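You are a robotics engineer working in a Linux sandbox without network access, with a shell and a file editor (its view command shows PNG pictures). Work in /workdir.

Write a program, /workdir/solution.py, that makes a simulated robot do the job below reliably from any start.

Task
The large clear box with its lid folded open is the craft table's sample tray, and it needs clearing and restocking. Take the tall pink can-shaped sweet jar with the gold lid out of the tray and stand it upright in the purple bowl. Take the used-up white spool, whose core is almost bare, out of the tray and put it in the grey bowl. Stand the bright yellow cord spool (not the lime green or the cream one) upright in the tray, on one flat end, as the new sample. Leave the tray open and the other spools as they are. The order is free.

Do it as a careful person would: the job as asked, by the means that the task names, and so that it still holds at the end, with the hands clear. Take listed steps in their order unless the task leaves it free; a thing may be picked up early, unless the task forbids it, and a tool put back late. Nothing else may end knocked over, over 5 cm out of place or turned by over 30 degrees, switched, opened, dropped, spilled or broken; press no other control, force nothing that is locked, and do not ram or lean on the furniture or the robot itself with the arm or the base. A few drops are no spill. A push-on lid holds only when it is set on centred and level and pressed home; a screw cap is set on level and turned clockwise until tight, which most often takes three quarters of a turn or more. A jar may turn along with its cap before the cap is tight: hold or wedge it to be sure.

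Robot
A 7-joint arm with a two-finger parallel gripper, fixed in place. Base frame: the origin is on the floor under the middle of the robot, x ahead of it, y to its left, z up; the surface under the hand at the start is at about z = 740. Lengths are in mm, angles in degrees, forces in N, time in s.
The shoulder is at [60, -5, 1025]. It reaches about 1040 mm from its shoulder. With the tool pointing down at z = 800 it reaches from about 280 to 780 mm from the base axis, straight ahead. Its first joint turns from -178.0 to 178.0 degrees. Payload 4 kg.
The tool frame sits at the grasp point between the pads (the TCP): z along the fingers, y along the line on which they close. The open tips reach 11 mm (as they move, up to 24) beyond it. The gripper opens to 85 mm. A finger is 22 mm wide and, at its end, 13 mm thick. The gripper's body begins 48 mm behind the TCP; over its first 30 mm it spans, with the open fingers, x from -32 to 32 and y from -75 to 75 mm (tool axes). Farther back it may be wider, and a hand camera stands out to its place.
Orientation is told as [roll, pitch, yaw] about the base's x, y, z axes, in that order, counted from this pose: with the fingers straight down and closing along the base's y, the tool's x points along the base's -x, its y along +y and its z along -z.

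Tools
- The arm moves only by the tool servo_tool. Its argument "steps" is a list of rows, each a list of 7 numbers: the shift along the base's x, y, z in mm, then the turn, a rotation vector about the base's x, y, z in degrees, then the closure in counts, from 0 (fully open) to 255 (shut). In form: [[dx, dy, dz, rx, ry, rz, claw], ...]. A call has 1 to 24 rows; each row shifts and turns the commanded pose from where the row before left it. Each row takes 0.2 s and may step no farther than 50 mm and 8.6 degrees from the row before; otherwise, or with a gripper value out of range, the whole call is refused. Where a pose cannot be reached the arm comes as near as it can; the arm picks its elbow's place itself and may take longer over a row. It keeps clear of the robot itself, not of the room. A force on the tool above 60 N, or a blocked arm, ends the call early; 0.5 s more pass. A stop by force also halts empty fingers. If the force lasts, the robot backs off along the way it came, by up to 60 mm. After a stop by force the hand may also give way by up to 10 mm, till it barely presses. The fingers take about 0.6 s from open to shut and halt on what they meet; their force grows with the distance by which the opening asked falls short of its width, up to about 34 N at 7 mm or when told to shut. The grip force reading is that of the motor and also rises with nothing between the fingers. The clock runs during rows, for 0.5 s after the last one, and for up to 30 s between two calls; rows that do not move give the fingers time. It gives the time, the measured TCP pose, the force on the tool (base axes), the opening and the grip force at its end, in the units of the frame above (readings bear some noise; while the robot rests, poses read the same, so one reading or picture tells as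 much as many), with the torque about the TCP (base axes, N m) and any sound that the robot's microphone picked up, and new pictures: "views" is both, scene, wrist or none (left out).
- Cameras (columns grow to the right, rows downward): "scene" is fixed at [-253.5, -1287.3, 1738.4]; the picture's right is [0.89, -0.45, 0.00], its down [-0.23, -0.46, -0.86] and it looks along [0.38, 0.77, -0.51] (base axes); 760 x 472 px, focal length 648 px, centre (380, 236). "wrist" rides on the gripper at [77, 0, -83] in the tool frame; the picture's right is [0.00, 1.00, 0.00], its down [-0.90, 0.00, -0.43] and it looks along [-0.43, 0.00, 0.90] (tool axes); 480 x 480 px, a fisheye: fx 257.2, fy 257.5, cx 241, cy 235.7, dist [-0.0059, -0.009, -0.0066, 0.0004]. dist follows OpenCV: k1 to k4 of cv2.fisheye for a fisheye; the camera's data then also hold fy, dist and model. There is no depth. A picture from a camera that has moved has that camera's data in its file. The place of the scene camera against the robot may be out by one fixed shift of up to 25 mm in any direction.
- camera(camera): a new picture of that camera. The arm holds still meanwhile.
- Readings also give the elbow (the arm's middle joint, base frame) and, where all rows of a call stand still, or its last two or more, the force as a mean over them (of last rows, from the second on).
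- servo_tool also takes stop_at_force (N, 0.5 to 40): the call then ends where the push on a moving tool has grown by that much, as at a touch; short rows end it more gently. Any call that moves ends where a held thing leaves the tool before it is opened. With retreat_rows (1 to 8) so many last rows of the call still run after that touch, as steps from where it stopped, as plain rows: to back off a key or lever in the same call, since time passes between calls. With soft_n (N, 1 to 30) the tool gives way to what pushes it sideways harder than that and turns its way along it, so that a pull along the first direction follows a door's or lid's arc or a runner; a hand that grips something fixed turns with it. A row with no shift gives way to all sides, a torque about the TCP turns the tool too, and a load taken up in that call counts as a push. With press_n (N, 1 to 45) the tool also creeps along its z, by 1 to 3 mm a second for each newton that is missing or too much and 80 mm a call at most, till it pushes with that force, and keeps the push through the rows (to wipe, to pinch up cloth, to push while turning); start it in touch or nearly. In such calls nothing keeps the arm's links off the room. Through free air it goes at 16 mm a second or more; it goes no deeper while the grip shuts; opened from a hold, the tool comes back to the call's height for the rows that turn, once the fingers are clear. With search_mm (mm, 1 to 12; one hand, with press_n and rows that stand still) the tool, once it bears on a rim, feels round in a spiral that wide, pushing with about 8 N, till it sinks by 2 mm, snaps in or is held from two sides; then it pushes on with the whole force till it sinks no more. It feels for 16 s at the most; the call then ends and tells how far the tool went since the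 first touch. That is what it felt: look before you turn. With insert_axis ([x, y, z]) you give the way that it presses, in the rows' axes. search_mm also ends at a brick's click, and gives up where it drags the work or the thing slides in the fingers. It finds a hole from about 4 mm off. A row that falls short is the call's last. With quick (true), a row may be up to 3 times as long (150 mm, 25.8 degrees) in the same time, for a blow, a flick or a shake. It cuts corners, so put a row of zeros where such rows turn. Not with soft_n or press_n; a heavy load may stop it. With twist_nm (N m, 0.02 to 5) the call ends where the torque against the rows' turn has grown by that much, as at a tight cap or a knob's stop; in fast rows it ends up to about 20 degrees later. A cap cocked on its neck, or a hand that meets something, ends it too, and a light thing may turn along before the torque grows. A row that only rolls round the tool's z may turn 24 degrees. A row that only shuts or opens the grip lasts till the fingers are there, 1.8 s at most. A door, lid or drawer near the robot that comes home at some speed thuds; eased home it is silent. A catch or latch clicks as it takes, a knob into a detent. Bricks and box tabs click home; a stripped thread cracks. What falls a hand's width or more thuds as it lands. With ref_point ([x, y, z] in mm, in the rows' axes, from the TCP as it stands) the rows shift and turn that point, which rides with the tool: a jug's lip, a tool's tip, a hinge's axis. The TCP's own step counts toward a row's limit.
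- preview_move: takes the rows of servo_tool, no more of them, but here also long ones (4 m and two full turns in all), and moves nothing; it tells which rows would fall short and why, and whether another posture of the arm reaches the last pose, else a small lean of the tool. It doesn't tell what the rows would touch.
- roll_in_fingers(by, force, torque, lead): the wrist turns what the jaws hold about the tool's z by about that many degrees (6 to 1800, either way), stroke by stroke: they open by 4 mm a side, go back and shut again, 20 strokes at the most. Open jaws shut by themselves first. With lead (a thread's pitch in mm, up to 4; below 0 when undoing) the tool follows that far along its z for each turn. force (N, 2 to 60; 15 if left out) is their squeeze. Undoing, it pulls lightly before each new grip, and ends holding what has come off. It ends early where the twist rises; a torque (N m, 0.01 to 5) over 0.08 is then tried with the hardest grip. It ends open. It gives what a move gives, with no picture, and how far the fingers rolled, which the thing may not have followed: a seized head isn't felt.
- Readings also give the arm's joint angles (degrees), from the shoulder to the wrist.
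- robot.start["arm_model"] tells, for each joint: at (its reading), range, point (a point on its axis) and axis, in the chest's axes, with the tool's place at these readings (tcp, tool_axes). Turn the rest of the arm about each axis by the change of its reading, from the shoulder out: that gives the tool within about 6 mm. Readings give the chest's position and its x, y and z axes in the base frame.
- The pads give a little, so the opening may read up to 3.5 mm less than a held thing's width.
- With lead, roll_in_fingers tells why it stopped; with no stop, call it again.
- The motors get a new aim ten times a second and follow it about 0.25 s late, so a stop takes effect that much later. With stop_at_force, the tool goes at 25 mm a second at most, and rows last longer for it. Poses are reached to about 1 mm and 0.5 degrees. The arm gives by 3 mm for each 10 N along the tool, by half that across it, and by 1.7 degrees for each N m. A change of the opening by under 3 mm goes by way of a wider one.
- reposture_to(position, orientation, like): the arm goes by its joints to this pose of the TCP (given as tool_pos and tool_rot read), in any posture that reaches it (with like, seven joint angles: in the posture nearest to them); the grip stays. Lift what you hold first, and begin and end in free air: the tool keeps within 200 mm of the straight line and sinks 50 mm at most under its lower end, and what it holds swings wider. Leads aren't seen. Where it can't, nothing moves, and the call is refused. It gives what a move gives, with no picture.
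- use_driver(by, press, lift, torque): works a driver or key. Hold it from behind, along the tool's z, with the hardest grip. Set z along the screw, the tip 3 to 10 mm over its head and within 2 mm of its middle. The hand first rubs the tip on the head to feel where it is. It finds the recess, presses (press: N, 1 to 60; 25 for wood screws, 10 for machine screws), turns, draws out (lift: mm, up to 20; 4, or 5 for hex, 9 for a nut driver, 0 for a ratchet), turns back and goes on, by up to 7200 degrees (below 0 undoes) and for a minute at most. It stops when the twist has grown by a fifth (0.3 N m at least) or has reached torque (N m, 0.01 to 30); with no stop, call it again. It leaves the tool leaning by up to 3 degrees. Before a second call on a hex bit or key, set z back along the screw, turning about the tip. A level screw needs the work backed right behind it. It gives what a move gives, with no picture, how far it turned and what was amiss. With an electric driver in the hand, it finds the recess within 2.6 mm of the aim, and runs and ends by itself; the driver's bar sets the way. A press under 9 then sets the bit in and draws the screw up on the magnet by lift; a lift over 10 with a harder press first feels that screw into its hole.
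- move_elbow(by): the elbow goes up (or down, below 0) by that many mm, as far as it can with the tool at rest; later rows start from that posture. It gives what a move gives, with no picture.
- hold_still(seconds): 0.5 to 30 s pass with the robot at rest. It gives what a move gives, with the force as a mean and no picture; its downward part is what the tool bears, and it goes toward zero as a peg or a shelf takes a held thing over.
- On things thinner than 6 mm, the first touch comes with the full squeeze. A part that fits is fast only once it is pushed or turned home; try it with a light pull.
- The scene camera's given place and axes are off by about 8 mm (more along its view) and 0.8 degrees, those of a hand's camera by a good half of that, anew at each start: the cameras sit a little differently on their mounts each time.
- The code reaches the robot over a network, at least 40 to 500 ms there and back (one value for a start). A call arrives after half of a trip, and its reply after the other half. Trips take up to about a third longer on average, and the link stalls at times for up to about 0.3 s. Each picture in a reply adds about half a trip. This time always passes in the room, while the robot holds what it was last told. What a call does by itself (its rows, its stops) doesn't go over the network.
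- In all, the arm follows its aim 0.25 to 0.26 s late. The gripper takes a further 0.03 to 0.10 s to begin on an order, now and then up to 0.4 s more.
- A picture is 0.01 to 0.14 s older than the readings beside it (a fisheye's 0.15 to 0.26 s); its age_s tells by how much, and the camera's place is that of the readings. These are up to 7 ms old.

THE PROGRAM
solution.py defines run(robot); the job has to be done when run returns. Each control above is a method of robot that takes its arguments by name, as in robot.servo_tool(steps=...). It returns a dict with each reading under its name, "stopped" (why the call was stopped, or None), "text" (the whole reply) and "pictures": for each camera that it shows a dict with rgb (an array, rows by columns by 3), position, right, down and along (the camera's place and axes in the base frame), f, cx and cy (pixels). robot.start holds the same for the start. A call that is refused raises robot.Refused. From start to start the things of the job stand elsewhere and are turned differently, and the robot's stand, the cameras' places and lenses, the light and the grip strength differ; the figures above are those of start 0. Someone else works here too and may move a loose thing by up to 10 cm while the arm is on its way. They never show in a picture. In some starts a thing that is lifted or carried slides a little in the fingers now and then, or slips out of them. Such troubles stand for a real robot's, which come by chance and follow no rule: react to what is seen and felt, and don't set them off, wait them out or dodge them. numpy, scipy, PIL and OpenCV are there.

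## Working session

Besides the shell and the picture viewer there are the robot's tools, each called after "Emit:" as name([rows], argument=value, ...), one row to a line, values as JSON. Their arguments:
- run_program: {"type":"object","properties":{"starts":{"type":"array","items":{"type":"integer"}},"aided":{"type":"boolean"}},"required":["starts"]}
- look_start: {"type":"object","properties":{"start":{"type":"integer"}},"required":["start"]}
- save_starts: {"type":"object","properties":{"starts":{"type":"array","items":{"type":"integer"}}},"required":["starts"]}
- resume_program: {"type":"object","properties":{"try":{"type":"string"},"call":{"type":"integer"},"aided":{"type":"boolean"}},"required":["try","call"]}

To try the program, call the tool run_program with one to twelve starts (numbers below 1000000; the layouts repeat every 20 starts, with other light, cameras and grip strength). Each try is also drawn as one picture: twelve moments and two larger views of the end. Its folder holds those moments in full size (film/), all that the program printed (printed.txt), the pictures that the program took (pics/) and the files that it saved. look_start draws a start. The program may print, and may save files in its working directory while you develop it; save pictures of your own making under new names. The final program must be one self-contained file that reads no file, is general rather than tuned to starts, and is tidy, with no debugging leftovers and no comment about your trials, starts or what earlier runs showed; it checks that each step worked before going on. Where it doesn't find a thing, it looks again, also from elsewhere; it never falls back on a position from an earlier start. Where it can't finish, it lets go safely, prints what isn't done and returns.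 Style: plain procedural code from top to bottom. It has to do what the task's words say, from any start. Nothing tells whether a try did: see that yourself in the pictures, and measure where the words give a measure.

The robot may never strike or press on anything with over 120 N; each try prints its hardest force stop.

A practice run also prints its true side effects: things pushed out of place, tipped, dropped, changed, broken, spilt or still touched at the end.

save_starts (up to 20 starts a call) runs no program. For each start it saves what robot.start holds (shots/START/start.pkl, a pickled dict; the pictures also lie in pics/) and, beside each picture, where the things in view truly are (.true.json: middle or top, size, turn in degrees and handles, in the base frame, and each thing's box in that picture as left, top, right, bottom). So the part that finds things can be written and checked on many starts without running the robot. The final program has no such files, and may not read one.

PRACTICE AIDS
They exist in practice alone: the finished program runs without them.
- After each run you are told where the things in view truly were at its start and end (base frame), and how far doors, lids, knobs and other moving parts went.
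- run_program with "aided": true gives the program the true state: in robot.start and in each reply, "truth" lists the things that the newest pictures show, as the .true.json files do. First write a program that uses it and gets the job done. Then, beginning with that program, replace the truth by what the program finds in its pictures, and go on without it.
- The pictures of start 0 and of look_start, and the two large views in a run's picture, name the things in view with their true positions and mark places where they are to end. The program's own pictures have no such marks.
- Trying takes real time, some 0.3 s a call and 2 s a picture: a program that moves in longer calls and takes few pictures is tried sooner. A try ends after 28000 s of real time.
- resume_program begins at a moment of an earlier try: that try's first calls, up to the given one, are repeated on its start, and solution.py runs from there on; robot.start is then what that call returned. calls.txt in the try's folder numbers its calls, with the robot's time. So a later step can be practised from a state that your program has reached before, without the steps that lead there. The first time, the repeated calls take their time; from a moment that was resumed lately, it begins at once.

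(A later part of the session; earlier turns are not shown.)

View /workdir/runs/027_start306/film.png

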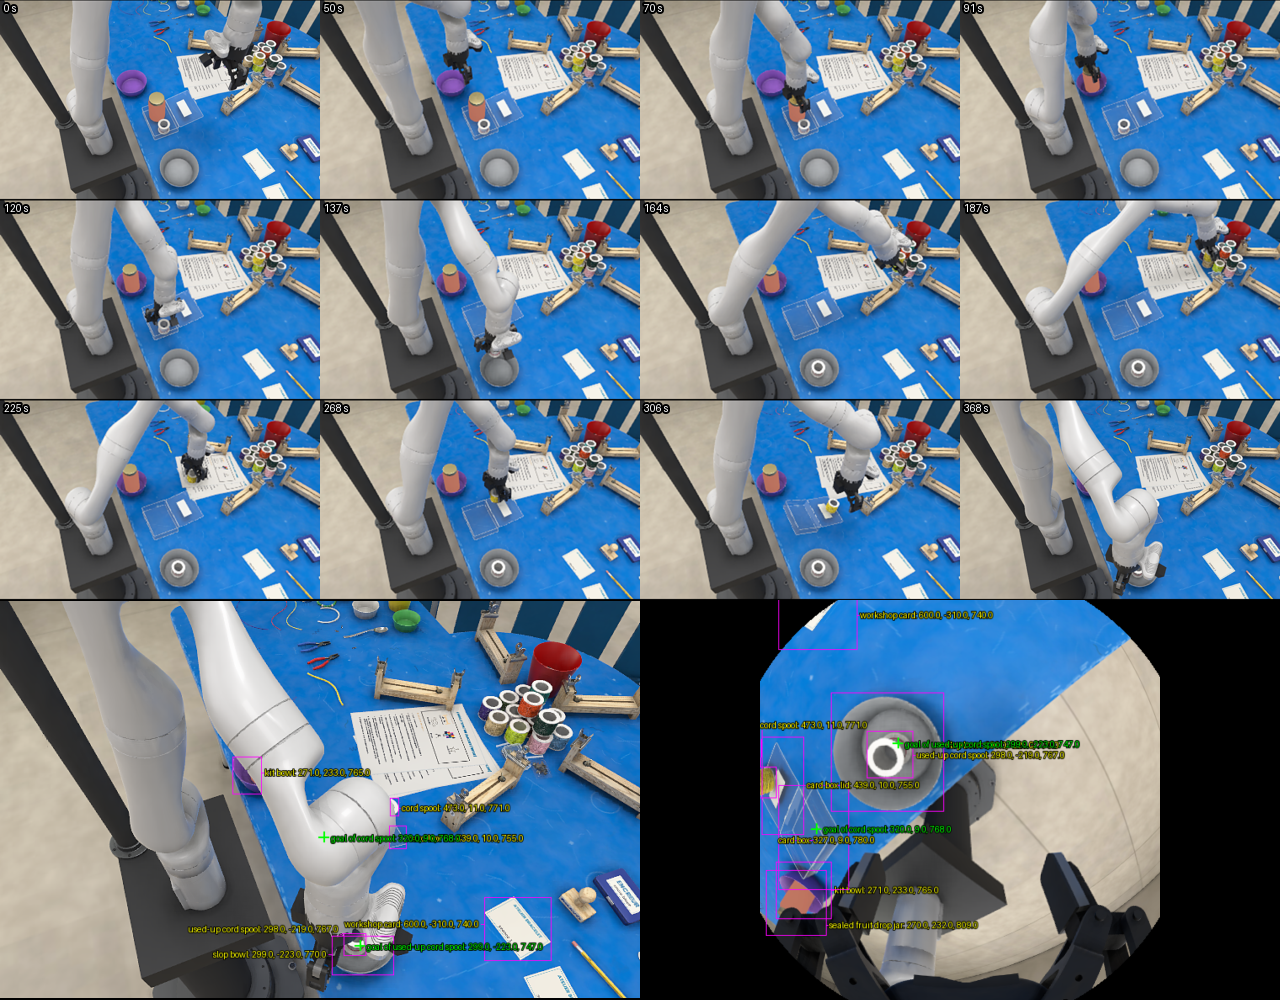

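```bash
cd /workdir && ls runs/027_start306 runs/027_start306/pics | head -100; cut -c1-200 runs/027_start306/calls.txt | tail -50; cat sheet.py
```

```text
runs/027_start306:
calls.txt
film
film.png
pics
printed.txt
solution.py

runs/027_start306/pics:
000_scene.json
000_scene.png
000_wrist.json
000_wrist.png
003_wrist.json
003_wrist.png
004_wrist.json
004_wrist.png
005_wrist.json
005_wrist.png
007_wrist.json
007_wrist.png
008_wrist.json
008_wrist.png
010_wrist.json
010_wrist.png
011_wrist.json
011_wrist.png
013_wrist.json
013_wrist.png
016_wrist.json
016_wrist.png
017_wrist.json
017_wrist.png
019_wrist.json
019_wrist.png
020_wrist.json
020_wrist.png
022_wrist.json
022_wrist.png
027_wrist.json
027_wrist.png
029_wrist.json
029_wrist.png
030_wrist.json
030_wrist.png
032_wrist.json
032_wrist.png
033_wrist.json
033_wrist.png
035_wrist.json
035_wrist.png
037_wrist.json
037_wrist.png
039_wrist.json
039_wrist.png
040_wrist.json
040_wrist.png
041_wrist.json
041_wrist.png
043_wrist.json
043_wrist.png
048_wrist.json
048_wrist.png
049_wrist.json
049_wrist.png
053_wrist.json
053_wrist.png
054_wrist.json
054_wrist.png
055_wrist.json
055_wrist.png
057_wrist.json
057_wrist.png
059_wrist.json
059_wrist.png
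060_wrist.json
060_wrist.png
062_wrist.json
062_wrist.png
063_wrist.json
063_wrist.png
064_wrist.json
064_wrist.png
065_wrist.json
065_wrist.png
067_wrist.json
067_wrist.png
071_wrist.json
071_wrist.png
073_wrist.json
073_wrist.png
074_wrist.json
074_wrist.png
075_wrist.json
075_wrist.png
078_wrist.json
078_wrist.png
079_wrist.json
079_wrist.png
081_wrist.json
41 181.2 s servo_tool
42 183.8 s servo_tool
43 186.9 s servo_tool
44 190.2 s servo_tool
45 193.5 s servo_tool
46 196.5 s servo_tool
47 200.0 s servo_tool
48 203.7 s servo_tool
49 206.0 s servo_tool
50 207.4 s servo_tool
51 209.9 s servo_tool
52 212.7 s servo_tool
53 215.6 s servo_tool
54 221.8 s servo_tool
55 225.3 s servo_tool
56 227.2 s servo_tool
57 229.4 s servo_tool
58 232.4 s servo_tool
59 233.7 s servo_tool
60 236.0 s servo_tool
61 238.8 s servo_tool
62 246.5 s servo_tool
63 250.2 s servo_tool
64 252.2 s servo_tool
65 254.5 s servo_tool
66 257.5 s servo_tool
67 260.5 s servo_tool
68 263.6 s servo_tool
69 268.2 s servo_tool
70 272.9 s servo_tool
71 278.8 s servo_tool
72 280.2 s servo_tool
73 282.1 s servo_tool
74 284.3 s servo_tool
75 287.2 s servo_tool
76 295.8 s servo_tool
77 298.7 s servo_tool
78 305.9 s servo_tool
79 308.7 s servo_tool
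80 317.4 s servo_tool
81 320.3 s servo_tool
82 328.3 s servo_tool
83 331.3 s servo_tool
84 339.7 s servo_tool
85 342.6 s servo_tool
86 351.1 s servo_tool
87 353.9 s servo_tool
88 361.8 s servo_tool
89 364.7 s servo_tool
90 368.2 s servo_tool
import sys,glob,os,cv2,numpy as np
def sheet(run,out,lo=0,hi=999,w=180,cols=9):
    fs=[f for f in sorted(glob.glob(f'runs/{run}/pics/*wrist.png')) if lo<=int(os.path.basename(f)[:3])<=hi]
    ims=[]
    for f in fs:
        im=cv2.resize(cv2.imread(f),(w,w),interpolation=cv2.INTER_AREA)
        cv2.putText(im,os.path.basename(f)[:3],(2,14),0,0.5,(0,255,255),1);ims.append(im)
    while len(ims)%cols: ims.append(np.zeros_like(ims[0]))
    cv2.imwrite(out,np.vstack([np.hstack(ims[i:i+cols]) for i in range(0,len(ims),cols)]))
if __name__=='__main__':
    sheet(sys.argv[1],sys.argv[2],*map(int,sys.argv[3:]))
```

```bash
cd /workdir && python3 sheet.py 027_start306 v/s306.png 62 200 300 5; ls runs/027_start306/pics | grep png | tail -24; cat src/35_tray.py src/40_map.py
```

```text
084_wrist.png
085_wrist.png
088_wrist.png
089_wrist.png
090_wrist.png
091_wrist.png
092_wrist.png
094_wrist.png
098_wrist.png
100_wrist.png
101_wrist.png
102_wrist.png
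103_wrist.png
105_wrist.png
106_wrist.png
107_wrist.png
108_wrist.png
110_wrist.png
111_wrist.png
112_wrist.png
113_wrist.png
115_wrist.png
116_wrist.png
117_wrist.png
# ---------------------------------------------------------------- finding the tray

def tray_axes(points, tray):
    """Level coordinates of points in the tray's own axes."""
    return ((points - tray["centre"]) @ turn(UP, tray["yaw"]))[..., :2]


def box_distance(xy, half):
    """Distance from the outline of a rectangle about the origin; below zero inside."""
    d = np.abs(xy) - half
    return np.linalg.norm(np.maximum(d, 0), axis=-1) + np.minimum(d.max(-1), 0)


def fit_rim(views, centre, yaw):
    """The tray's pose close to the given one, from the bright line of its rim.
    The second worst side counts most in the match, so three sides have to show."""
    half = 110
    line, seen = mosaic(views, "line", level_grid(centre, half, 1.0, state["table"] + TRAY["length"]))
    line = cv2.GaussianBlur(line, (0, 0), 1.2)
    along = np.linspace(-0.9, 0.9, 40)
    outline = np.concatenate([np.column_stack([*side, 0 * along]) for s in (-1, 1)
                              for side in ((along, s + 0 * along), (s + 0 * along, along))]) * [*TRAY["half"], 0]
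    shifts = level_grid([0, 0], 7, 0.5, 0.0).reshape(-1, 1, 3)
    best = {"total": -np.inf}
    for turned in yaw + np.arange(-5, 5.1, 0.5):
        points = outline @ turn(UP, turned).T + shifts + half
        shine, shown = (sample(image, points[..., 1], points[..., 0]) for image in (line, seen))
        i = shine.sum(1).argmax()
        if shine[i].sum() > best["total"]:
            sides = shine[i].reshape(4, -1).sum(1) / np.maximum(shown[i].reshape(4, -1).sum(1), 12)
            best = {"total": shine[i].sum(), "yaw": wrap(turned), "match": 2 * (np.sort(sides)[1] + sides.mean()),
                    "centre": np.append((centre + shifts[i, 0])[:2], state["table"] + TRAY["length"] / 2)}
    return best


def find_tray(views, near, reach):
    """The tray's middle and turn, from the bright outline of its rim. The label on its lid tells
    the hinge's side; where the label is hidden, the turn at which the tray was last seen does."""
    step, span, was = 2.0, 170.0, state["poses"].get("tray")
    grid = level_grid(near, reach + span, step, state["table"] + TRAY["length"])
    line, white = (mosaic(views, layer, grid)[0] for layer in ("line", "white"))
    line = cv2.GaussianBlur(line, (0, 0), 1.2)
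    patch = level_grid([0, 0], span, step, 0.0)
    best = (-np.inf, None, None)
    for yaw in range(0, 360, 4):
        xy = tray_axes(patch, {"centre": np.zeros(3), "yaw": yaw})
        rim = np.abs(box_distance(xy, TRAY["half"]))
        label = box_distance(xy - [TRAY["label_at"], 0], TRAY["label_half"])
        rim, label = (cv2.matchTemplate(image, (on / on.sum() - off / off.sum()).astype(np.float32), cv2.TM_CCORR)
                      for image, on, off in ((line, rim < 1.5, np.abs(rim - 9) < 3),
                                             (white, label < -3, np.abs(label - 14) < 7)))
        score = rim * (np.maximum(label, 0) + (0.7 + 0.2 * heading(yaw) @ heading(was["yaw"]) if was else 0.1))
        i, j = np.unravel_index(score.argmax(), score.shape)
        if score[i, j] > best[0]:
            best = (score[i, j], grid[i + len(patch) // 2, j + len(patch) // 2], yaw)
    return fit_rim(views, *best[1:])
# ---------------------------------------------------------------- what stands on the table

def map_value(name, points):
    index = (points[..., :2] - state["middle"][:2] + MAP_HALF) / MAP_STEP
    return map_coordinates(state[name], np.moveaxis(index, -1, 0), order=1, mode="nearest")


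def map_clutter(views):
    """Maps how high things may stand: space is free where some picture shows the table top
    or a sheet of paper behind it."""
    grid = level_grid(state["middle"], MAP_HALF, MAP_STEP, state["table"])
    floors, bare = [], np.zeros(grid.shape[:2], bool)
    for view in views:
        seen = from_above(view, "seen", grid) > 0.99
        paper = (from_above(view, "paper", grid) > 0.5).astype(np.uint8)
        paper = cv2.morphologyEx(cv2.morphologyEx(paper, cv2.MORPH_CLOSE, disc(2)), cv2.MORPH_OPEN, disc(5)) > 0
        blue = cv2.morphologyEx((from_above(view, "blue", grid) > 0.5).astype(np.uint8), cv2.MORPH_OPEN, disc(1)) > 0
        floors.append(((blue | paper) & seen).astype(np.float32))
        bare |= blue & seen
    outlines = cv2.findContours(bare.astype(np.uint8), cv2.RETR_EXTERNAL, cv2.CHAIN_APPROX_SIMPLE)[0]
    solid = np.zeros(bare.shape, np.uint8)
    if outlines:
        cv2.fillConvexPoly(solid, cv2.convexHull(max(outlines, key=cv2.contourArea)), 1)
    state["on_table"] = cv2.erode(solid, disc(1)).astype(float)
    solid = cv2.erode(solid, disc(4))
    clutter = np.full(bare.shape, state["table"])
    for rise in range(0, 140, 10):
        solid = cv2.dilate(solid, disc(rise // 10 % 2))
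        for view, floor in zip(views, floors):
            place = camera_pose(view, state["mount"])[0]
            stretch = (place[2] - state["table"]) / (place[2] - state["table"] - rise)
            index = (place + (grid - place) * stretch - grid[0, 0]) / MAP_STEP
            solid &= sample(floor, index[..., 1], index[..., 0]) < 0.9
        clutter[solid > 0] = state["table"] + rise + 10
    specks = clutter < state["table"] + 35
    clutter[specks] = cv2.morphologyEx(clutter, cv2.MORPH_OPEN, disc(1))[specks]
    state.update(clutter=clutter, bare=bare.astype(float))


def unmap(thing, pose):
    """Takes a thing with a model of its own out of the clutter map. Round a thing that stands
    on a pile, the map is cut to the level of its foot; its neighbours are added one by one."""
    grid = level_grid(state["middle"], MAP_HALF, MAP_STEP, 0.0)
    foot, away = pose["centre"][2] - thing["length"] / 2, level_distance(grid, pose["centre"])
    if foot > state["table"] + 20:
        state["clutter"][away < 110] = np.minimum(state["clutter"][away < 110], foot)
        return
    if thing is TRAY:
        inside = box_distance(tray_axes(grid, pose) - [TRAY["half"][0], 0], TRAY["half"] * [2, 1]) < 40
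    else:
        inside = away < thing["radius"] + 55
    state["clutter"][inside], state["bare"][inside] = state["table"], 1.0


def cylinder_top(thing, pose, grid):
    """The height of a round thing over each point of a grid, taken generously."""
    axis, radius = pose["axis"], thing["radius"]
    top = np.full(grid.shape[:2], -np.inf)
    lean = np.hypot(axis[0], axis[1])
    end = thing["length"] / 2 - 0.5 * radius * lean
    for along in np.linspace(-end, end, 2 if lean < 0.05 else 12):
        centre = pose["centre"] + along * axis
        inside = level_distance(grid, centre) < radius
        top[inside] = np.maximum(top[inside], centre[2] + radius * lean)
    return top


def heights(grid, without=None):
    """The height of whatever stands at each point of a grid."""
    table, poses = state["table"], state["poses"]
    top = map_value("clutter", grid)
    for centre in state["neighbours"]:
        top = np.maximum(top, cylinder_top(YELLOW, {"centre": centre, "axis": UP}, grid))
    for thing, goal in JOBS:
        if thing is not without and thing["name"] in poses:
            top = np.maximum(top, cylinder_top(thing, poses[thing["name"]], grid))
        if goal["name"] not in poses:
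            continue
        if goal is TRAY:
            xy, half = tray_axes(grid, poses["tray"]), TRAY["half"]
            wall = np.where(np.abs(box_distance(xy, half)) < 2, TRAY["length"], 0)
            rise = TRAY["lid_rise"] * (0.25 + 0.75 * ramp(xy[..., 0], half[0], 3 * half[0]))
            lid = np.where(box_distance(xy - [2 * half[0] + 2, 0], half) < 2, TRAY["length"] + rise, 0)
            top = np.maximum(top, table + np.maximum(wall, lid))
        else:
            out = level_distance(grid, poses[goal["name"]]["centre"]) / goal["radius"]
            top = np.maximum(top, table + goal["length"] * ramp(out, 0.72, 0.95) * (out < 1.02))
    return top


def skyline(start, end, without=None):
    """Returns a function that tells how high things stand under points between two places,
    or within a wide or a narrow margin beside them."""
    step = 2.5
    grid = level_grid((start + end) / 2, level_distance(start, end) / 2 + 280, step, 0.0)
    top = heights(grid, without).astype(np.float32)
    tops = {True: cv2.dilate(top, disc(1)), False: cv2.dilate(top, disc(4))}

    def under(points, narrow):
        index = np.rint((points - grid[0, 0])[:, :2] / step).astype(int).clip(0, len(grid) - 1)
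        return tops[narrow][index[:, 0], index[:, 1]]

    return under


def room_near(centre, without):
    """Returns a function that tells how far points near a place are from anything solid."""
    step, half = 2.5, 190.0
    grid = level_grid(centre, half, step, 0.0)
    levels = state["table"] + np.arange(0, 190, step)
    above = levels - heights(grid, without)[..., None]
    distance = distance_transform_edt(above > step / 2) * step
    distance = np.where(distance > 0, distance - step / 4, above.clip(-8, 0))
    corner = grid[0, 0] + UP * state["table"]
    return lambda points: map_coordinates(distance, np.moveaxis((points - corner) / step, -1, 0),
                                          order=1, mode="nearest")
```

View /workdir/v/s306.png

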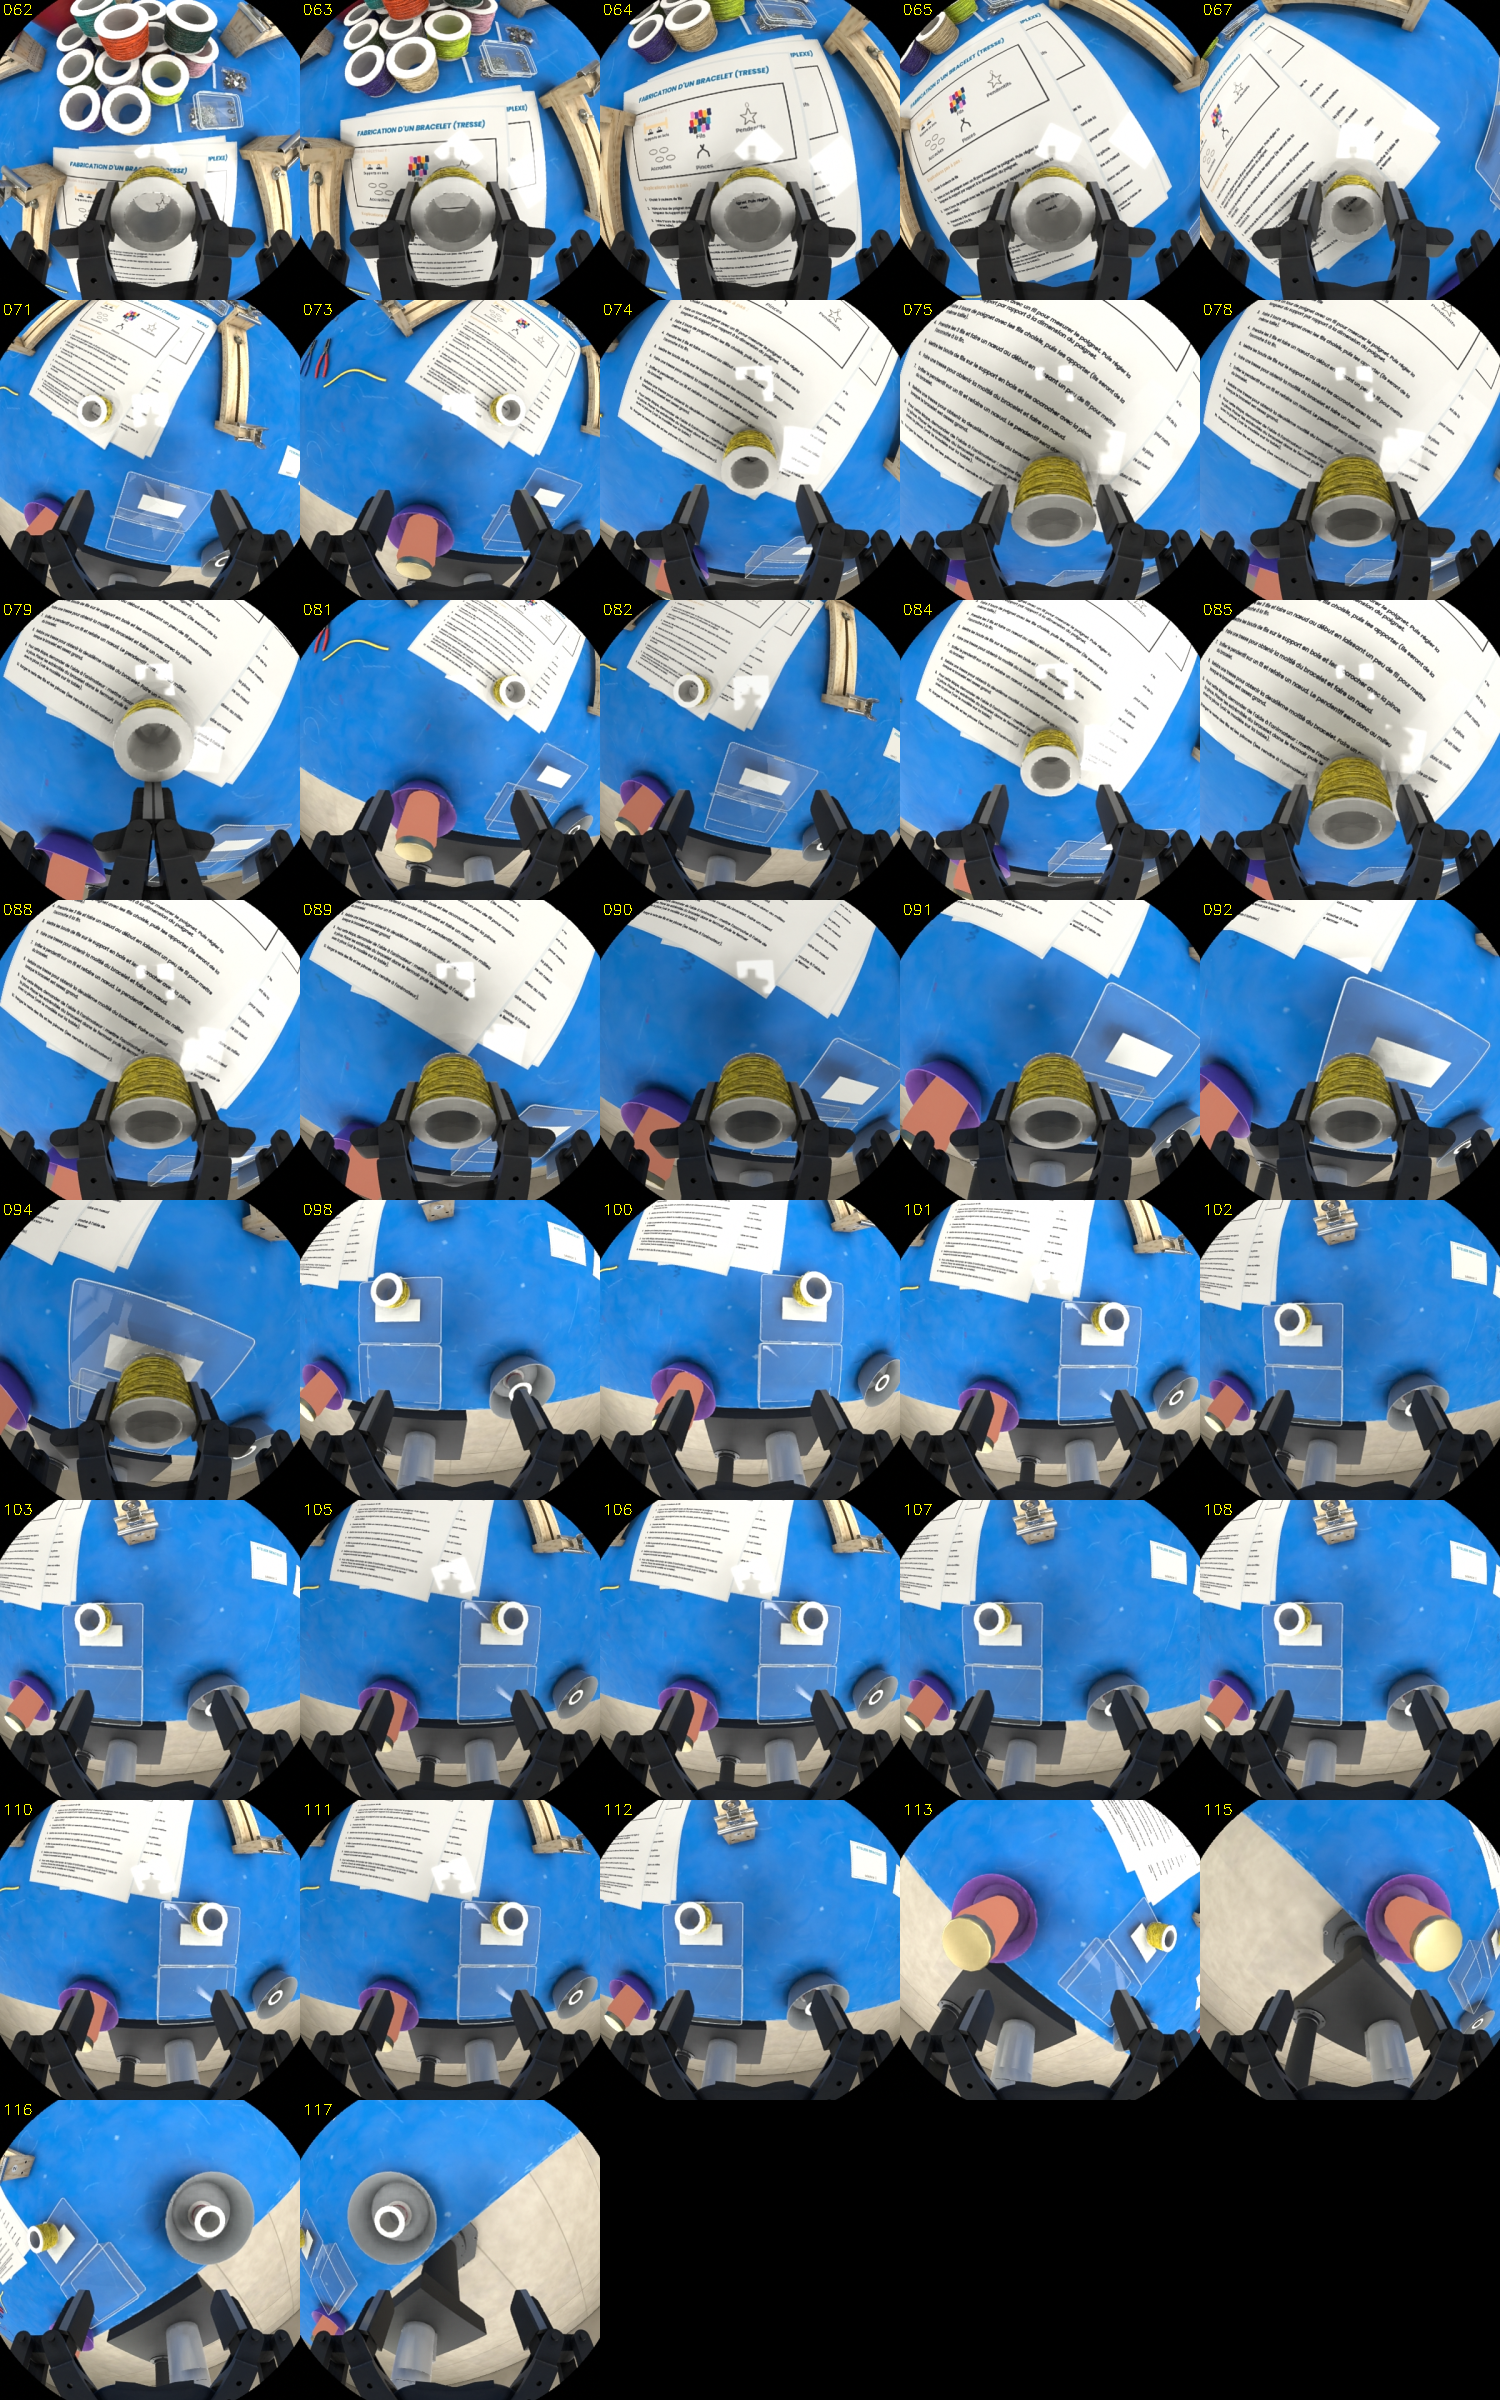

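```bash
cd /workdir && cat dev.py; cat t16.py | head -40; cat src/10_geom.py src/25_layers.py; grep -n "def find" -A42 src/30_cast.py | tail -120; cat runs/027_start306/pics/094_wrist.json
```

```text
import glob,pickle,numpy as np,cv2
from lg import *
for f in sorted(glob.glob('/workdir/src/*.py')): exec(compile(open(f).read(),f,'exec'),globals())
def tr(e,name):
    t=e['r']['truth']
    if isinstance(t,dict): t=t['things']
    return [x for x in t if x['name']==name]
RUNS=['003_start0']+[f'004_start{i}' for i in range(1,11)]
def usecal(d):
    state['mount'],state['table']=pickle.load(open(f'/workdir/v/cal_{d}.pkl','rb'))
def plane(v,c,u,w,half,res=0.25,tick=10):
    t=np.arange(-half,half,res);a,b=np.meshgrid(t,t)
    im=from_above(v,'rgb',np.array(c,float)+a[...,None]*u+b[...,None]*w).copy()
    for k in np.arange(-(half//tick)*tick,half,tick):
        i=int((k+half)/res); col=(255,0,0) if k==0 else (0,255,0)
        im[i,::6]=col; im[::6,i]=col
    return im
class R0: start=pickle.load(open('/workdir/shots/0/start.pkl','rb'))
begin(R0)
def show(d,tags,n=4,sz=None):
    L=log(d);sheet([W(get(L,str(t))) for t in tags],n,sz=sz)
def at(d,tags,survey=True):
    L=log(d);begin(R0)
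    e=get(L,str(tags[-1]));state['mount'],state['table']=e['mount'],e['table']
    map_clutter([read_view(x['pics']['wrist']) for x in L[:5]])
    state['clutter'][:]=np.minimum(state['clutter'],state['table'])
    state['reading']=e['r'];state['aim']=measured()
    return [read_view(get(L,str(t))['pics']['wrist']) for t in tags]
def full(d):
    L=log(d);begin(R0)
    e=L[6];state['mount'],state['table']=e['mount'],e['table']
    V=[read_view(x['pics']['wrist']) for x in L[:5]];map_clutter(V);state['raw']=state['clutter'].copy()
    import re
    N={'tray':TRAY,'purple':PURPLE,'grey':GREY,'sweet':JAR,'used-up':USED,'yellow':YELLOW}
    def setp(l):
        m=re.match(r'\s+find (\S+) -> \{\[(.*?)\] (UP|\[.*?\]) (\S+)\}',l)
        if m: state['poses'][N[m[1]]['name']]=dict(centre=np.array(eval(m[2]),float),axis=UP if m[3]=='UP' else unit(eval(m[3])),match=float(m[4]))
        m=re.match(r'\s+find tray -> \{(\S+) (\S+) \[(.*?)\]',l)
        if m: state['poses']['tray']=dict(centre=np.array(eval(m[3]),float),yaw=float(m[1]),match=float(m[2]))
    T=open(f'/workdir/runs/{d}/trace.txt').read().splitlines()
    k=[i for i,l in enumerate(T) if l.startswith('#6')][0]
    for l in T[:k]: setp(l)
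    for t in (TRAY,PURPLE,GREY,JAR,USED): unmap(t,pose_of(t))
    def upto(tag):
        on=False
        for l in T:
            if l.startswith('#') and on: break
            if l.startswith(f'#{tag}P'): on=True
            setp(l)
        state['reading']=get(L,str(tag))['r'];state['aim']=measured()
        return [read_view(get(L,str(t))['pics']['wrist']) for t in (tag-1,tag) if any(x['tag']==str(t) for x in L)]
    return upto
def hmap(c,half=150,without=None):
    g=level_grid(c,half,.75,0.);h=heights(g,without)-state['table']
    im=cv2.applyColorMap((h.clip(0,140)*255/140).astype(np.uint8),cv2.COLORMAP_TURBO)[::-1,::-1,::-1].copy()
    cv2.circle(im,(len(im)//2,len(im)//2),33,(255,255,255),1);return im
from dev import *
import time
np.set_printoptions(precision=1,suppress=True)
upto=full('022_start220');print('links',state['links'],'shoulder',state['shoulder'])
for k in ('sweet jar','used-up spool','yellow spool'): state['poses'].pop(k,None)
state['reading']=dict(state['reading'],finger_gap=49.)
for tilt in (0,30):
  for x,y in ((320,60),(300,60),(285,59),(270,60),(255,60),(285,10),(260,0),(400,60)):
    state['poses']['tray']=dict(centre=np.array([x,y,760.]),yaw=0.,match=1.)
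    fr=hand_frame(180,tilt);state['aim']=(np.array([508,40,800.+50*(tilt>0)]),fr)
    load=dict(thing=YELLOW,centre=fr.T@np.array([0,0,-8.]),axis=fr.T@UP)
    p=plan_set_down(load,spots_in(TRAY),60,set_down_frames(load))
    ok=[yaw for yaw in range(0,360,10) if in_reach(np.array([x,y,774.]),hand_frame(yaw,tilt))]
    ok2=[yaw for yaw in range(0,360,10) if in_reach(np.array([x,y,834.]),hand_frame(yaw,tilt))]
    print(tilt,x,y,p and (p['rest'][0],angles_of(*p['rest'])),len(ok),len(ok2))
# ---------------------------------------------------------------- geometry

def unit(v):
    v = np.asarray(v, float)
    return v / (np.linalg.norm(v, axis=-1, keepdims=True) + 1e-12)


def level_distance(a, b):
    return np.sqrt((a[..., 0] - b[..., 0]) ** 2 + (a[..., 1] - b[..., 1]) ** 2)


def heading(degrees):
    a = np.radians(degrees)
    return np.array([np.cos(a), np.sin(a), 0.0])


def bearing(v):
    return np.degrees(np.arctan2(v[1], v[0]))


def wrap(degrees):
    return (degrees + 180.0) % 360.0 - 180.0


def angle_between(a, b):
    return np.degrees(np.arccos(np.clip(unit(a) @ unit(b), -1, 1)))


def turn(axis, degrees):
    return Rotation.from_rotvec(unit(axis) * degrees, degrees=True).as_matrix()


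def hand_frame(yaw, tilt=0.0):
    """Tool axes as columns. A positive tilt points the fingers toward the camera's side."""
    return turn(UP, yaw) @ turn([0, 1, 0], tilt) @ FINGERS_DOWN


def across(axis):
    """Two unit vectors square to each axis given."""
    helper = np.where(np.abs(axis[..., 2:]) < 0.7, UP, [1.0, 0.0, 0.0])
    u = unit(np.cross(helper, axis))
    return u, np.cross(axis, u)


def ramp(x, zero, one):
    return np.clip((x - zero) / (one - zero), 0, 1)


# ---------------------------------------------------------------- hand camera

def camera_pose(view, mount):
    """Place and axes (as columns) of the camera, corrected by the mount's six small errors."""
    axes = np.column_stack([view["right"], view["down"], view["along"]])
    fix = Rotation.from_rotvec(mount[3:6], degrees=True).as_matrix()
    return np.asarray(view["position"]) + axes @ mount[:3], axes @ fix


def lens_angle(view, theta):
    k, t = view["dist"], theta * theta
    return theta * (1 + t * (k[0] + t * (k[1] + t * (k[2] + t * k[3]))))


def project(view, points):
    """Pixel columns and rows of base-frame points."""
    place, axes = camera_pose(view, state["mount"])
    p = (np.asarray(points, np.float32) - place.astype(np.float32)) @ axes.astype(np.float32)
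    r = np.hypot(p[..., 0], p[..., 1]) + 1e-6
    scale = lens_angle(view, np.minimum(np.arctan2(r, p[..., 2]), 1.4)) / r
    return view["cx"] + view["f"] * scale * p[..., 0], view["cy"] + view["fy"] * scale * p[..., 1]


def pixel_rays(view, cols, rows):
    """Directions of pixels in the camera's own axes."""
    x, y = (cols - view["cx"]) / view["f"], (rows - view["cy"]) / view["fy"]
    seen = np.hypot(x, y) + 1e-9
    theta = seen.copy()
    for _ in range(8):
        theta += seen - lens_angle(view, theta)
    return np.stack([np.sin(theta) * x / seen, np.sin(theta) * y / seen, np.cos(theta)], -1)


def rays_to_level(view, rays, z, mount):
    place, axes = camera_pose(view, mount)
    d = rays @ axes.T
    return place + d * ((z - place[2]) / np.minimum(d[..., 2], -1e-3))[..., None]


def sample(image, cols, rows):
    shape = cols.shape
    cols, rows = (np.asarray(a, np.float32).reshape(-1, shape[-1]) for a in (cols, rows))
    return cv2.remap(image, cols, rows, cv2.INTER_LINEAR).reshape(shape + image.shape[2:])


def level_grid(middle, half, step, z):
    """Points of a level square; the first index runs along x, the second along y."""
    ticks = np.arange(-half, half + step / 2, step)
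    x, y = np.meshgrid(middle[0] + ticks, middle[1] + ticks, indexing="ij")
    return np.stack([x, y, np.full_like(x, z)], -1)


def from_above(view, layer, grid):
    return sample(view[layer], *project(view, grid))


def mosaic(views, layer, grid):
    """A layer seen from above, as the mean of the pictures, and where any of them shows it."""
    seen = [from_above(view, "seen", grid) for view in views]
    total = sum(from_above(view, layer, grid) * s for view, s in zip(views, seen))
    return total / (sum(seen) + 0.05), np.minimum(sum(seen), 1)
# ---------------------------------------------------------------- colours

def band(x, a, b, c, d):
    return np.minimum(ramp(x, a, b), ramp(x, d, c))


def read_view(picture):
    """Adds to a picture the colour layers (0 to 1) that the search works on."""
    view = dict(picture)
    rgb = cv2.GaussianBlur(view["rgb"].astype(np.float32) / 255, (0, 0), 0.7)
    hue, sat, value = cv2.split(cv2.cvtColor(rgb, cv2.COLOR_RGB2HSV))
    red = rgb[..., 0]
    coolness = rgb[..., 2] / (red + 1e-3)
    brightest = cv2.GaussianBlur(cv2.dilate(rgb.min(-1), disc(22)), (0, 0), 5)
    brightness = red / (brightest + 1e-3)
    lit = ramp(value, 0.15, 0.27)
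    view["seen"] = (~hand_mask(view)).astype(np.float32)
    view["blue"] = band(hue, 190, 200, 225, 235) * ramp(sat, 0.4, 0.55) * lit
    view["pink"] = band(hue, 0, 6, 19, 25) * band(sat, 0.27, 0.38, 0.58, 0.68) * ramp(value, 0.35, 0.5)
    yellow = band(hue, 41, 46, 58, 63) * ramp(sat, 0.42, 0.55) * ramp(value, 0.25, 0.4)
    view["yellow"] = cv2.dilate(yellow, disc(4)) * band(hue, 34, 40, 64, 72) * ramp(sat, 0.12, 0.25)
    view["purple"] = band(hue, 243, 258, 290, 305) * ramp(sat, 0.2, 0.3) * lit
    view["pale"] = ramp(sat, 0.48, 0.28) * lit * (1 - view["pink"])
    view["grey"] = ramp(sat, 0.4, 0.2) * lit * ramp(value, 0.97, 0.87) * ramp(coolness, 0.78, 0.88)
    view["white"] = ramp(sat, 0.42, 0.2) * ramp(brightness, 0.62, 0.88) * ramp(red, 0.45, 0.6)
    view["paper"] = view["white"] * ramp(coolness, 0.84, 0.9)
    # In an overexposed picture the inside of a spool looks almost as bright as its end.
    overexposed = ramp(brightest, 0.85, 0.97)
    view["bore"] = 1 - view["white"] * ramp(brightness - 0.13 * overexposed, 0.62, 0.88)
    view["brim"] = (1 - view["pink"]) * (1 - view["blue"] * ramp(sat, 0.55, 0.68)) * (1 - view["purple"])
    gold = band(hue, 26, 36, 62, 80) * band(sat, 0.06, 0.14, 0.55, 0.65) * lit
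    glare = ramp(rgb.min(-1), 0.8, 0.9) * ramp(red, 0.95, 0.99)
    view["gold"] = np.maximum(np.maximum(gold, glare), 0.75 * view["brim"])
    view["cover"] = cv2.dilate(np.maximum(view["pink"], gold * ramp(sat, 0.2, 0.3)), disc(2))
    view["line"] = ramp(cv2.morphologyEx(red, cv2.MORPH_TOPHAT, disc(5)), 0.04, 0.4)
    return view
177:def find_standing(thing, views, seeds):
178-    """The best pose of the thing standing upright at or near one of the seeds."""
179-    level = np.eye(3)[:2]
180-    rough = best_of(scored(thing, views, *fit(thing, views, seed, UP, level * 0.45 * thing["radius"],
181-                                              rays=1200, rounds=8)) for seed in seeds)
182-    shifts = level if "floor" in thing else np.eye(3)
183-    return scored(thing, views, *fit(thing, views, rough["centre"], UP, shifts * 2.5, rays=6000, rounds=9))
184-
185-
186:def find_lying(thing, views, seeds):
187-    """The best pose of the thing lying flat on the table at or near one of the seeds."""
188-    level, z = np.eye(3)[:2], state["table"] + thing["radius"]
189-    rough = best_of(scored(thing, views, *fit(thing, views, np.append(seed[:2], z), heading(way),
190-                                              level * 0.4 * thing["radius"], UP * 20, rays=700, rounds=7, crowd=30))
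191-                    for seed in seeds for way in range(0, 180 if thing["bore"] else 360, 60))
192-    return best_of(scored(thing, views, *fit(thing, views, rough["centre"], end * rough["axis"], level * 6, UP * 5,
193-                                             rays=4000, rounds=12)) for end in (1, -1))
194-
195-
196-def refine_leaning(thing, views, pose):
197-    centre, axis = fit(thing, views, pose["centre"], pose["axis"], np.eye(3) * 3.2,
198-                       np.array(across(pose["axis"])) * 8, rays=3500, rounds=14, crowd=60)
199-    return scored(thing, views, centre, upper_end(axis) if thing["bore"] else axis)
200-
201-
202:def find_leaning(thing, views, seeds):
203-    """The best poses of the thing leaning at or near one of the seeds."""
204-    axes = [turn(heading(way), lean) @ UP for lean in (35, 75) for way in range(0, 360, 45)]
205-    rough = [scored(thing, views, *fit(thing, views, seed, axis, np.eye(3) * 0.35 * thing["radius"],
206-                                       np.array(across(axis)) * 15, rays=700, rounds=7, crowd=35))
207-             for seed in seeds for axis in axes]
208-    rough = sorted((pose for pose in rough if may_rest(thing, pose, 25)), key=lambda pose: -pose["match"])
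209-    return [refine_leaning(thing, views, pose) for pose in rough[:3]]
210-
211-
212-def may_rest(thing, pose, slack):
213-    """Whether a pose is over the table and keeps out of it. The used spool's must also touch it."""
214-    rise, over = lowest(thing, pose) - state["table"], map_value("on_table", pose["centre"][None])[0] > 0
215-    return over and -slack < rise and (rise < slack or thing is not USED)
216-
217-
218-def distinct(thing, seeds, shun):
219-    """The seeds without repeats, and away from the places to shun. White things are many, so the
220-    used spool is not looked for where the map shows something else, nor on the tray's label."""
221-    seeds = [seed for i, seed in enumerate(seeds) if all(np.linalg.norm(seed - s) > 12 for s in seeds[:i])
222-             and all(level_distance(seed, place) > 50 for place in shun)]
223-    if thing is USED:
224-        tray = state["poses"].get("tray")
225-        seeds = [seed for seed in seeds if map_value("clutter", seed[None])[0] < state["table"] + 20 and not (
226-            tray and box_distance(tray_axes(seed, tray) - [TRAY["label_at"], 0], TRAY["label_half"]) < 20)]
227-    return seeds
228-
229-
230:def find_thing(thing, views, near, reach, shun=()):
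231-    """The thing's best pose within reach of a place, or None. It is tried standing, then lying,
232-    then leaning, until one of these suits the pictures well."""
233-    table, count = state["table"], 3 + int(reach / 150)
234-    foot = np.append(near[:2], table + thing["length"] / 2 + 2)
235-    levels = sorted({foot[2], table + thing["radius"], near[2], foot[2] + thing["length"] * (thing is YELLOW)})
236-    patches = distinct(thing, [seed for z in levels for seed in blobs(thing, views, near, reach, z, count)], shun)
237-    seeds = distinct(thing, rings(views, foot, reach, 0.3), shun)[:count] if thing is USED else patches
238-    resting = [find_standing(thing, views, seeds)] if seeds else []
239-    if patches and all(pose["match"] < 0.75 for pose in resting):
240-        resting.append(find_lying(thing, views, patches))
241-    leaning = [refine_leaning(thing, views, pose) for pose in resting]
242-    if all(pose["match"] < 0.7 for pose in resting + leaning):
243-        leaning += find_leaning(thing, views, patches[:4])
244-    resting += [find_standing(thing, views, [pose["centre"]]) for pose in leaning if lean_of(pose) < 8]
245-    poses = resting + [dict(pose, match=pose["match"] - 0.05) for pose in leaning if lean_of(pose) > 8]
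246-    return best_of(pose for pose in poses if may_rest(thing, pose, 12))
247-
248-
249:def find_bowl(bowl, views, near, reach):
250-    near = np.append(near[:2], state["table"] + bowl["length"] / 2)
251-    return find_standing(bowl, views, [near, *blobs(bowl, views, near, reach, near[2], 5)])
252-
253-
254:def find(thing, views, near, reach, least=GOOD_MATCH, shun=()):
255-    """Looks for one of the job's things within reach of a place. If the pictures show it,
256-    its pose is kept in the state and returned."""
257-    if thing is TRAY:
258-        pose = find_tray(views, near, reach)
259-    elif "floor" in thing:
260-        pose = find_bowl(thing, views, near, reach)
261-    else:
262-        pose = find_thing(thing, views, near, reach, shun)
263-    if not pose or pose["match"] < least:
264-        return None
265-    state["poses"][thing["name"]] = pose
266-    if not is_astray(thing):
267-        state["homes"].pop(thing["name"], None)
268-    return pose
269-
270-
271-def pose_of(thing):
272-    return state["poses"][thing["name"]]
273-
274-
275-def is_astray(bowl):
276-    """Whether a bowl stands well away from where it was before a slipping load came down by it."""
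277-    home = state["homes"].get(bowl["name"])
278-    return home is not None and level_distance(pose_of(bowl)["centre"], home) > 25
279-
280-
281-def hide(view, thing, pose):
282-    """A copy of the view in which the thing's own pixels count as unseen."""
283-    place, axes = camera_pose(view, state["mount"])
284-    rows, cols = np.indices(view["seen"].shape)
285-    rays = (pixel_rays(view, cols.ravel(), rows.ravel()) @ axes.T).astype(np.float32)
286-    label = cast(thing, place, rays, pose["centre"][None], pose["axis"][None])[0]
287-    covered = ((label > 1) & (rays @ (pose["centre"] - place) > 0)).reshape(rows.shape).astype(np.uint8)
288-    return dict(view, seen=view["seen"] * (cv2.dilate(covered, disc(4)) == 0))
{"position": [499.5, 32.5, 913.7], "right": [0.3117, -0.9501, 0.0009], "down": [-0.8545, -0.2799, 0.4375], "along": [-0.4156, -0.1372, -0.8991], "f": 257.2, "cx": 241.0, "cy": 235.7, "fy": 257.5, "dist": [-0.0059, -0.009, -0.0066, 0.0004], "model": "fisheye", "age_s": 0.224}
```

```bash
cd /workdir && cat src/20_calib.py; sed -n 1,60p src/30_cast.py; ls runs/027_start306/film; ls runs/027_start306/pics | grep json | tr '\n' ' '
```

```text
# ---------------------------------------------------------------- calibration

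def hand_mask(view):
    """True where the picture shows the gripper or lies outside the lens."""
    rgb = cv2.GaussianBlur(view["rgb"], (0, 0), 1.0).astype(np.float32)
    rows, cols = np.indices(rgb.shape[:2])
    dark = (rgb.max(-1) < 85) & (rgb.max(-1) - rgb.min(-1) < 30) & (rows > view["cy"] + 10)
    dark |= np.hypot(cols - view["cx"], rows - view["cy"]) > 1.04 * view["f"]
    dark = cv2.morphologyEx(dark.astype(np.uint8), cv2.MORPH_OPEN, np.ones((5, 5), np.uint8))
    _, labels = cv2.connectedComponents(dark)
    hand = np.isin(labels, labels[-1][labels[-1] > 0]).astype(np.uint8)
    hand = cv2.morphologyEx(hand, cv2.MORPH_CLOSE, disc(7))
    return cv2.dilate(hand, disc(3)) > 0


def disc(radius):
    return cv2.getStructuringElement(cv2.MORPH_ELLIPSE, (2 * radius + 1, 2 * radius + 1))


def table_matches(views, middle, reach):
    """Pairs of camera rays that show the same mark on the table in two pictures."""
    step, half = 1.25, 14
    grid = level_grid(middle, 450, step, state["table"])
    flat, usable = [], []
    for view in views:
        grey = from_above(view, "rgb", grid).astype(np.float32).mean(-1)
        flat.append(cv2.GaussianBlur(grey, (0, 0), 1.0))
        steep = unit(view["position"] - grid)[..., 2] > 0.62
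        usable.append(cv2.erode((steep & (from_above(view, "seen", grid) > 0.99)).astype(np.uint8),
                                disc(half + 4)))
    pairs, edge = [], half + reach + 1
    for i, j in itertools.combinations(range(len(views)), 2):
        both = np.zeros_like(usable[i])
        both[edge:-edge, edge:-edge] = (usable[i] & usable[j])[edge:-edge, edge:-edge]
        corners = cv2.goodFeaturesToTrack(flat[i], 220, 0.002, 14, mask=both, blockSize=9)
        here, there = [], []
        for c, r in ([] if corners is None else corners[:, 0].astype(int)):
            patch = flat[i][r - half:r + half + 1, c - half:c + half + 1]
            window = flat[j][r - edge:r + edge + 1, c - edge:c + edge + 1]
            fit = cv2.matchTemplate(window, patch, cv2.TM_CCOEFF_NORMED)
            a, b = np.unravel_index(fit.argmax(), fit.shape)
            if fit[a, b] < 0.85 or min(a, b) == 0 or max(a, b) == len(fit) - 1:
                continue
            shift = [a + peak_offset(*fit[a - 1:a + 2, b]), b + peak_offset(*fit[a, b - 1:b + 2])]
            here.append(grid[r, c])
            there.append(grid[r, c] + np.append(np.array(shift) - reach - 1, 0) * step)
        if len(here) >= 5:
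            pairs.append([(view, pixel_rays(view, *project(view, np.array(points))))
                          for view, points in ((views[i], here), (views[j], there))])
    return pairs


def peak_offset(before, at, after):
    return 0.5 * (before - after) / min(before - 2 * at + after, -1e-6)


def calibrate(views, middle):
    """Finds the camera's true seat on the hand and the table's height from marks on the table.
    Returns how many marks agree."""
    table_guess, agree = state["table"], 0
    for reach, scales in ((22, (4.0, 1.5)), (5, (0.6, 0.4))):
        pairs = table_matches(views, middle, reach)
        if not pairs:
            return 0

        def misses(x):
            return np.concatenate([(rays_to_level(*a, x[6], x) - rays_to_level(*b, x[6], x))[:, :2]
                                   for a, b in pairs])

        def residuals(x):
            return np.concatenate([misses(x).ravel(), x[:3] / 15, x[3:6] / 1.5, [(x[6] - table_guess) / 15]])

        x = np.append(state["mount"], state["table"])
        for scale in scales:
            x = least_squares(residuals, x, loss="cauchy", f_scale=scale).x
        state["mount"], state["table"] = x[:6], x[6]
        agree = int((np.linalg.norm(misses(x), axis=1) < 1.0).sum())
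    return agree
# ---------------------------------------------------------------- finding round things

def upper_end(axes):
    """A spool's two ends are alike, so its axis is taken to point to the higher one."""
    return np.where(axes[..., 2:] < 0, -axes, axes)


def cast(thing, place, rays, centres, axes):
    """What each ray meets, for many poses of the thing at once: 0 for nothing, 1 for the halo
    just beside the thing, 2 for its bore, then two numbers for each part (its side, its ends)."""
    if thing["bore"]:
        axes = upper_end(axes)
    offset, axes = (place - centres).astype(np.float32), axes.astype(np.float32)
    height = (offset * axes).sum(-1, keepdims=True)
    climb = axes @ rays.T
    climb[np.abs(climb) < 1e-4] = 1e-4
    flat = np.maximum(1 - climb * climb, 1e-6)
    nearest = (height * climb - offset @ rays.T) / flat
    miss = (offset * offset).sum(-1, keepdims=True) - height * height - flat * nearest * nearest

    def meet(low, high, radius):
        chord = np.sqrt(np.maximum(np.float32(radius * radius) - miss, 0) / flat)
        a, b = (np.float32(low) - height) / climb, (np.float32(high) - height) / climb
        by_side, by_end = nearest - chord, np.minimum(a, b)
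        enter = np.maximum(by_side, by_end)
        return enter < np.minimum(nearest + chord, np.maximum(a, b)), enter, by_end > by_side

    end = thing["length"] / 2 + HALO
    label = meet(-end, end, thing["radius"] + HALO)[0].astype(np.uint8)
    depth = np.full(climb.shape, np.inf, np.float32)
    for i, part in enumerate(thing["parts"]):
        hit, enter, on_end = meet(*part[:3])
        hit &= enter < depth
        np.copyto(depth, enter, where=hit)
        np.copyto(label, np.uint8(3 + 2 * i) + on_end, where=hit)
    if thing["bore"]:
        label[miss + flat * (depth - nearest) ** 2 < thing["bore"] ** 2] = 2
    return label


def as_lit(thing, axis):
    return dict(thing, parts=thing["fallen"]) if "fallen" in thing and abs(axis[2]) < 0.5 else thing


def face_layers(thing):
    return ["bore"] + [name for part in thing["parts"] for name in part[3:]]


def against_table(view, points):
    """Whether the camera sees points against the table. The floor beyond its edge looks white or grey."""
    place = camera_pose(view, state["mount"])[0]
    stretch = (place[2] - state["table"]) / np.maximum(place[2] - points[..., 2:], 1)
    return map_value("on_table", place + (points - place) * stretch).astype(np.float32)


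def evidence(thing, view, centre, slack, count):
    """About count rays around a place, and how well each one's colour suits each face of the thing."""
    place = camera_pose(view, state["mount"])[0]
    sight = centre - place
    size = np.hypot(thing["radius"], thing["length"] / 2) + HALO + slack
00_0s.png
01_50s.png
02_70s.png
03_91s.png
04_120s.png
05_137s.png
06_164s.png
07_187s.png
08_225s.png
09_268s.png
10_306s.png
11_368s.png
000_scene.json 000_wrist.json 003_wrist.json 004_wrist.json 005_wrist.json 007_wrist.json 008_wrist.json 010_wrist.json 011_wrist.json 013_wrist.json 016_wrist.json 017_wrist.json 019_wrist.json 020_wrist.json 022_wrist.json 027_wrist.json 029_wrist.json 030_wrist.json 032_wrist.json 033_wrist.json 035_wrist.json 037_wrist.json 039_wrist.json 040_wrist.json 041_wrist.json 043_wrist.json 048_wrist.json 049_wrist.json 053_wrist.json 054_wrist.json 055_wrist.json 057_wrist.json 059_wrist.json 060_wrist.json 062_wrist.json 063_wrist.json 064_wrist.json 065_wrist.json 067_wrist.json 071_wrist.json 073_wrist.json 074_wrist.json 075_wrist.json 078_wrist.json 079_wrist.json 081_wrist.json 082_wrist.json 084_wrist.json 085_wrist.json 088_wrist.json 089_wrist.json 090_wrist.json 091_wrist.json 092_wrist.json 094_wrist.json 098_wrist.json 100_wrist.json 101_wrist.json 102_wrist.json 103_wrist.json 105_wrist.json 106_wrist.json 107_wrist.json 108_wrist.json 110_wrist.json 111_wrist.json 112_wrist.json 113_wrist.json 115_wrist.json 116_wrist.json 117_wrist.json 
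```

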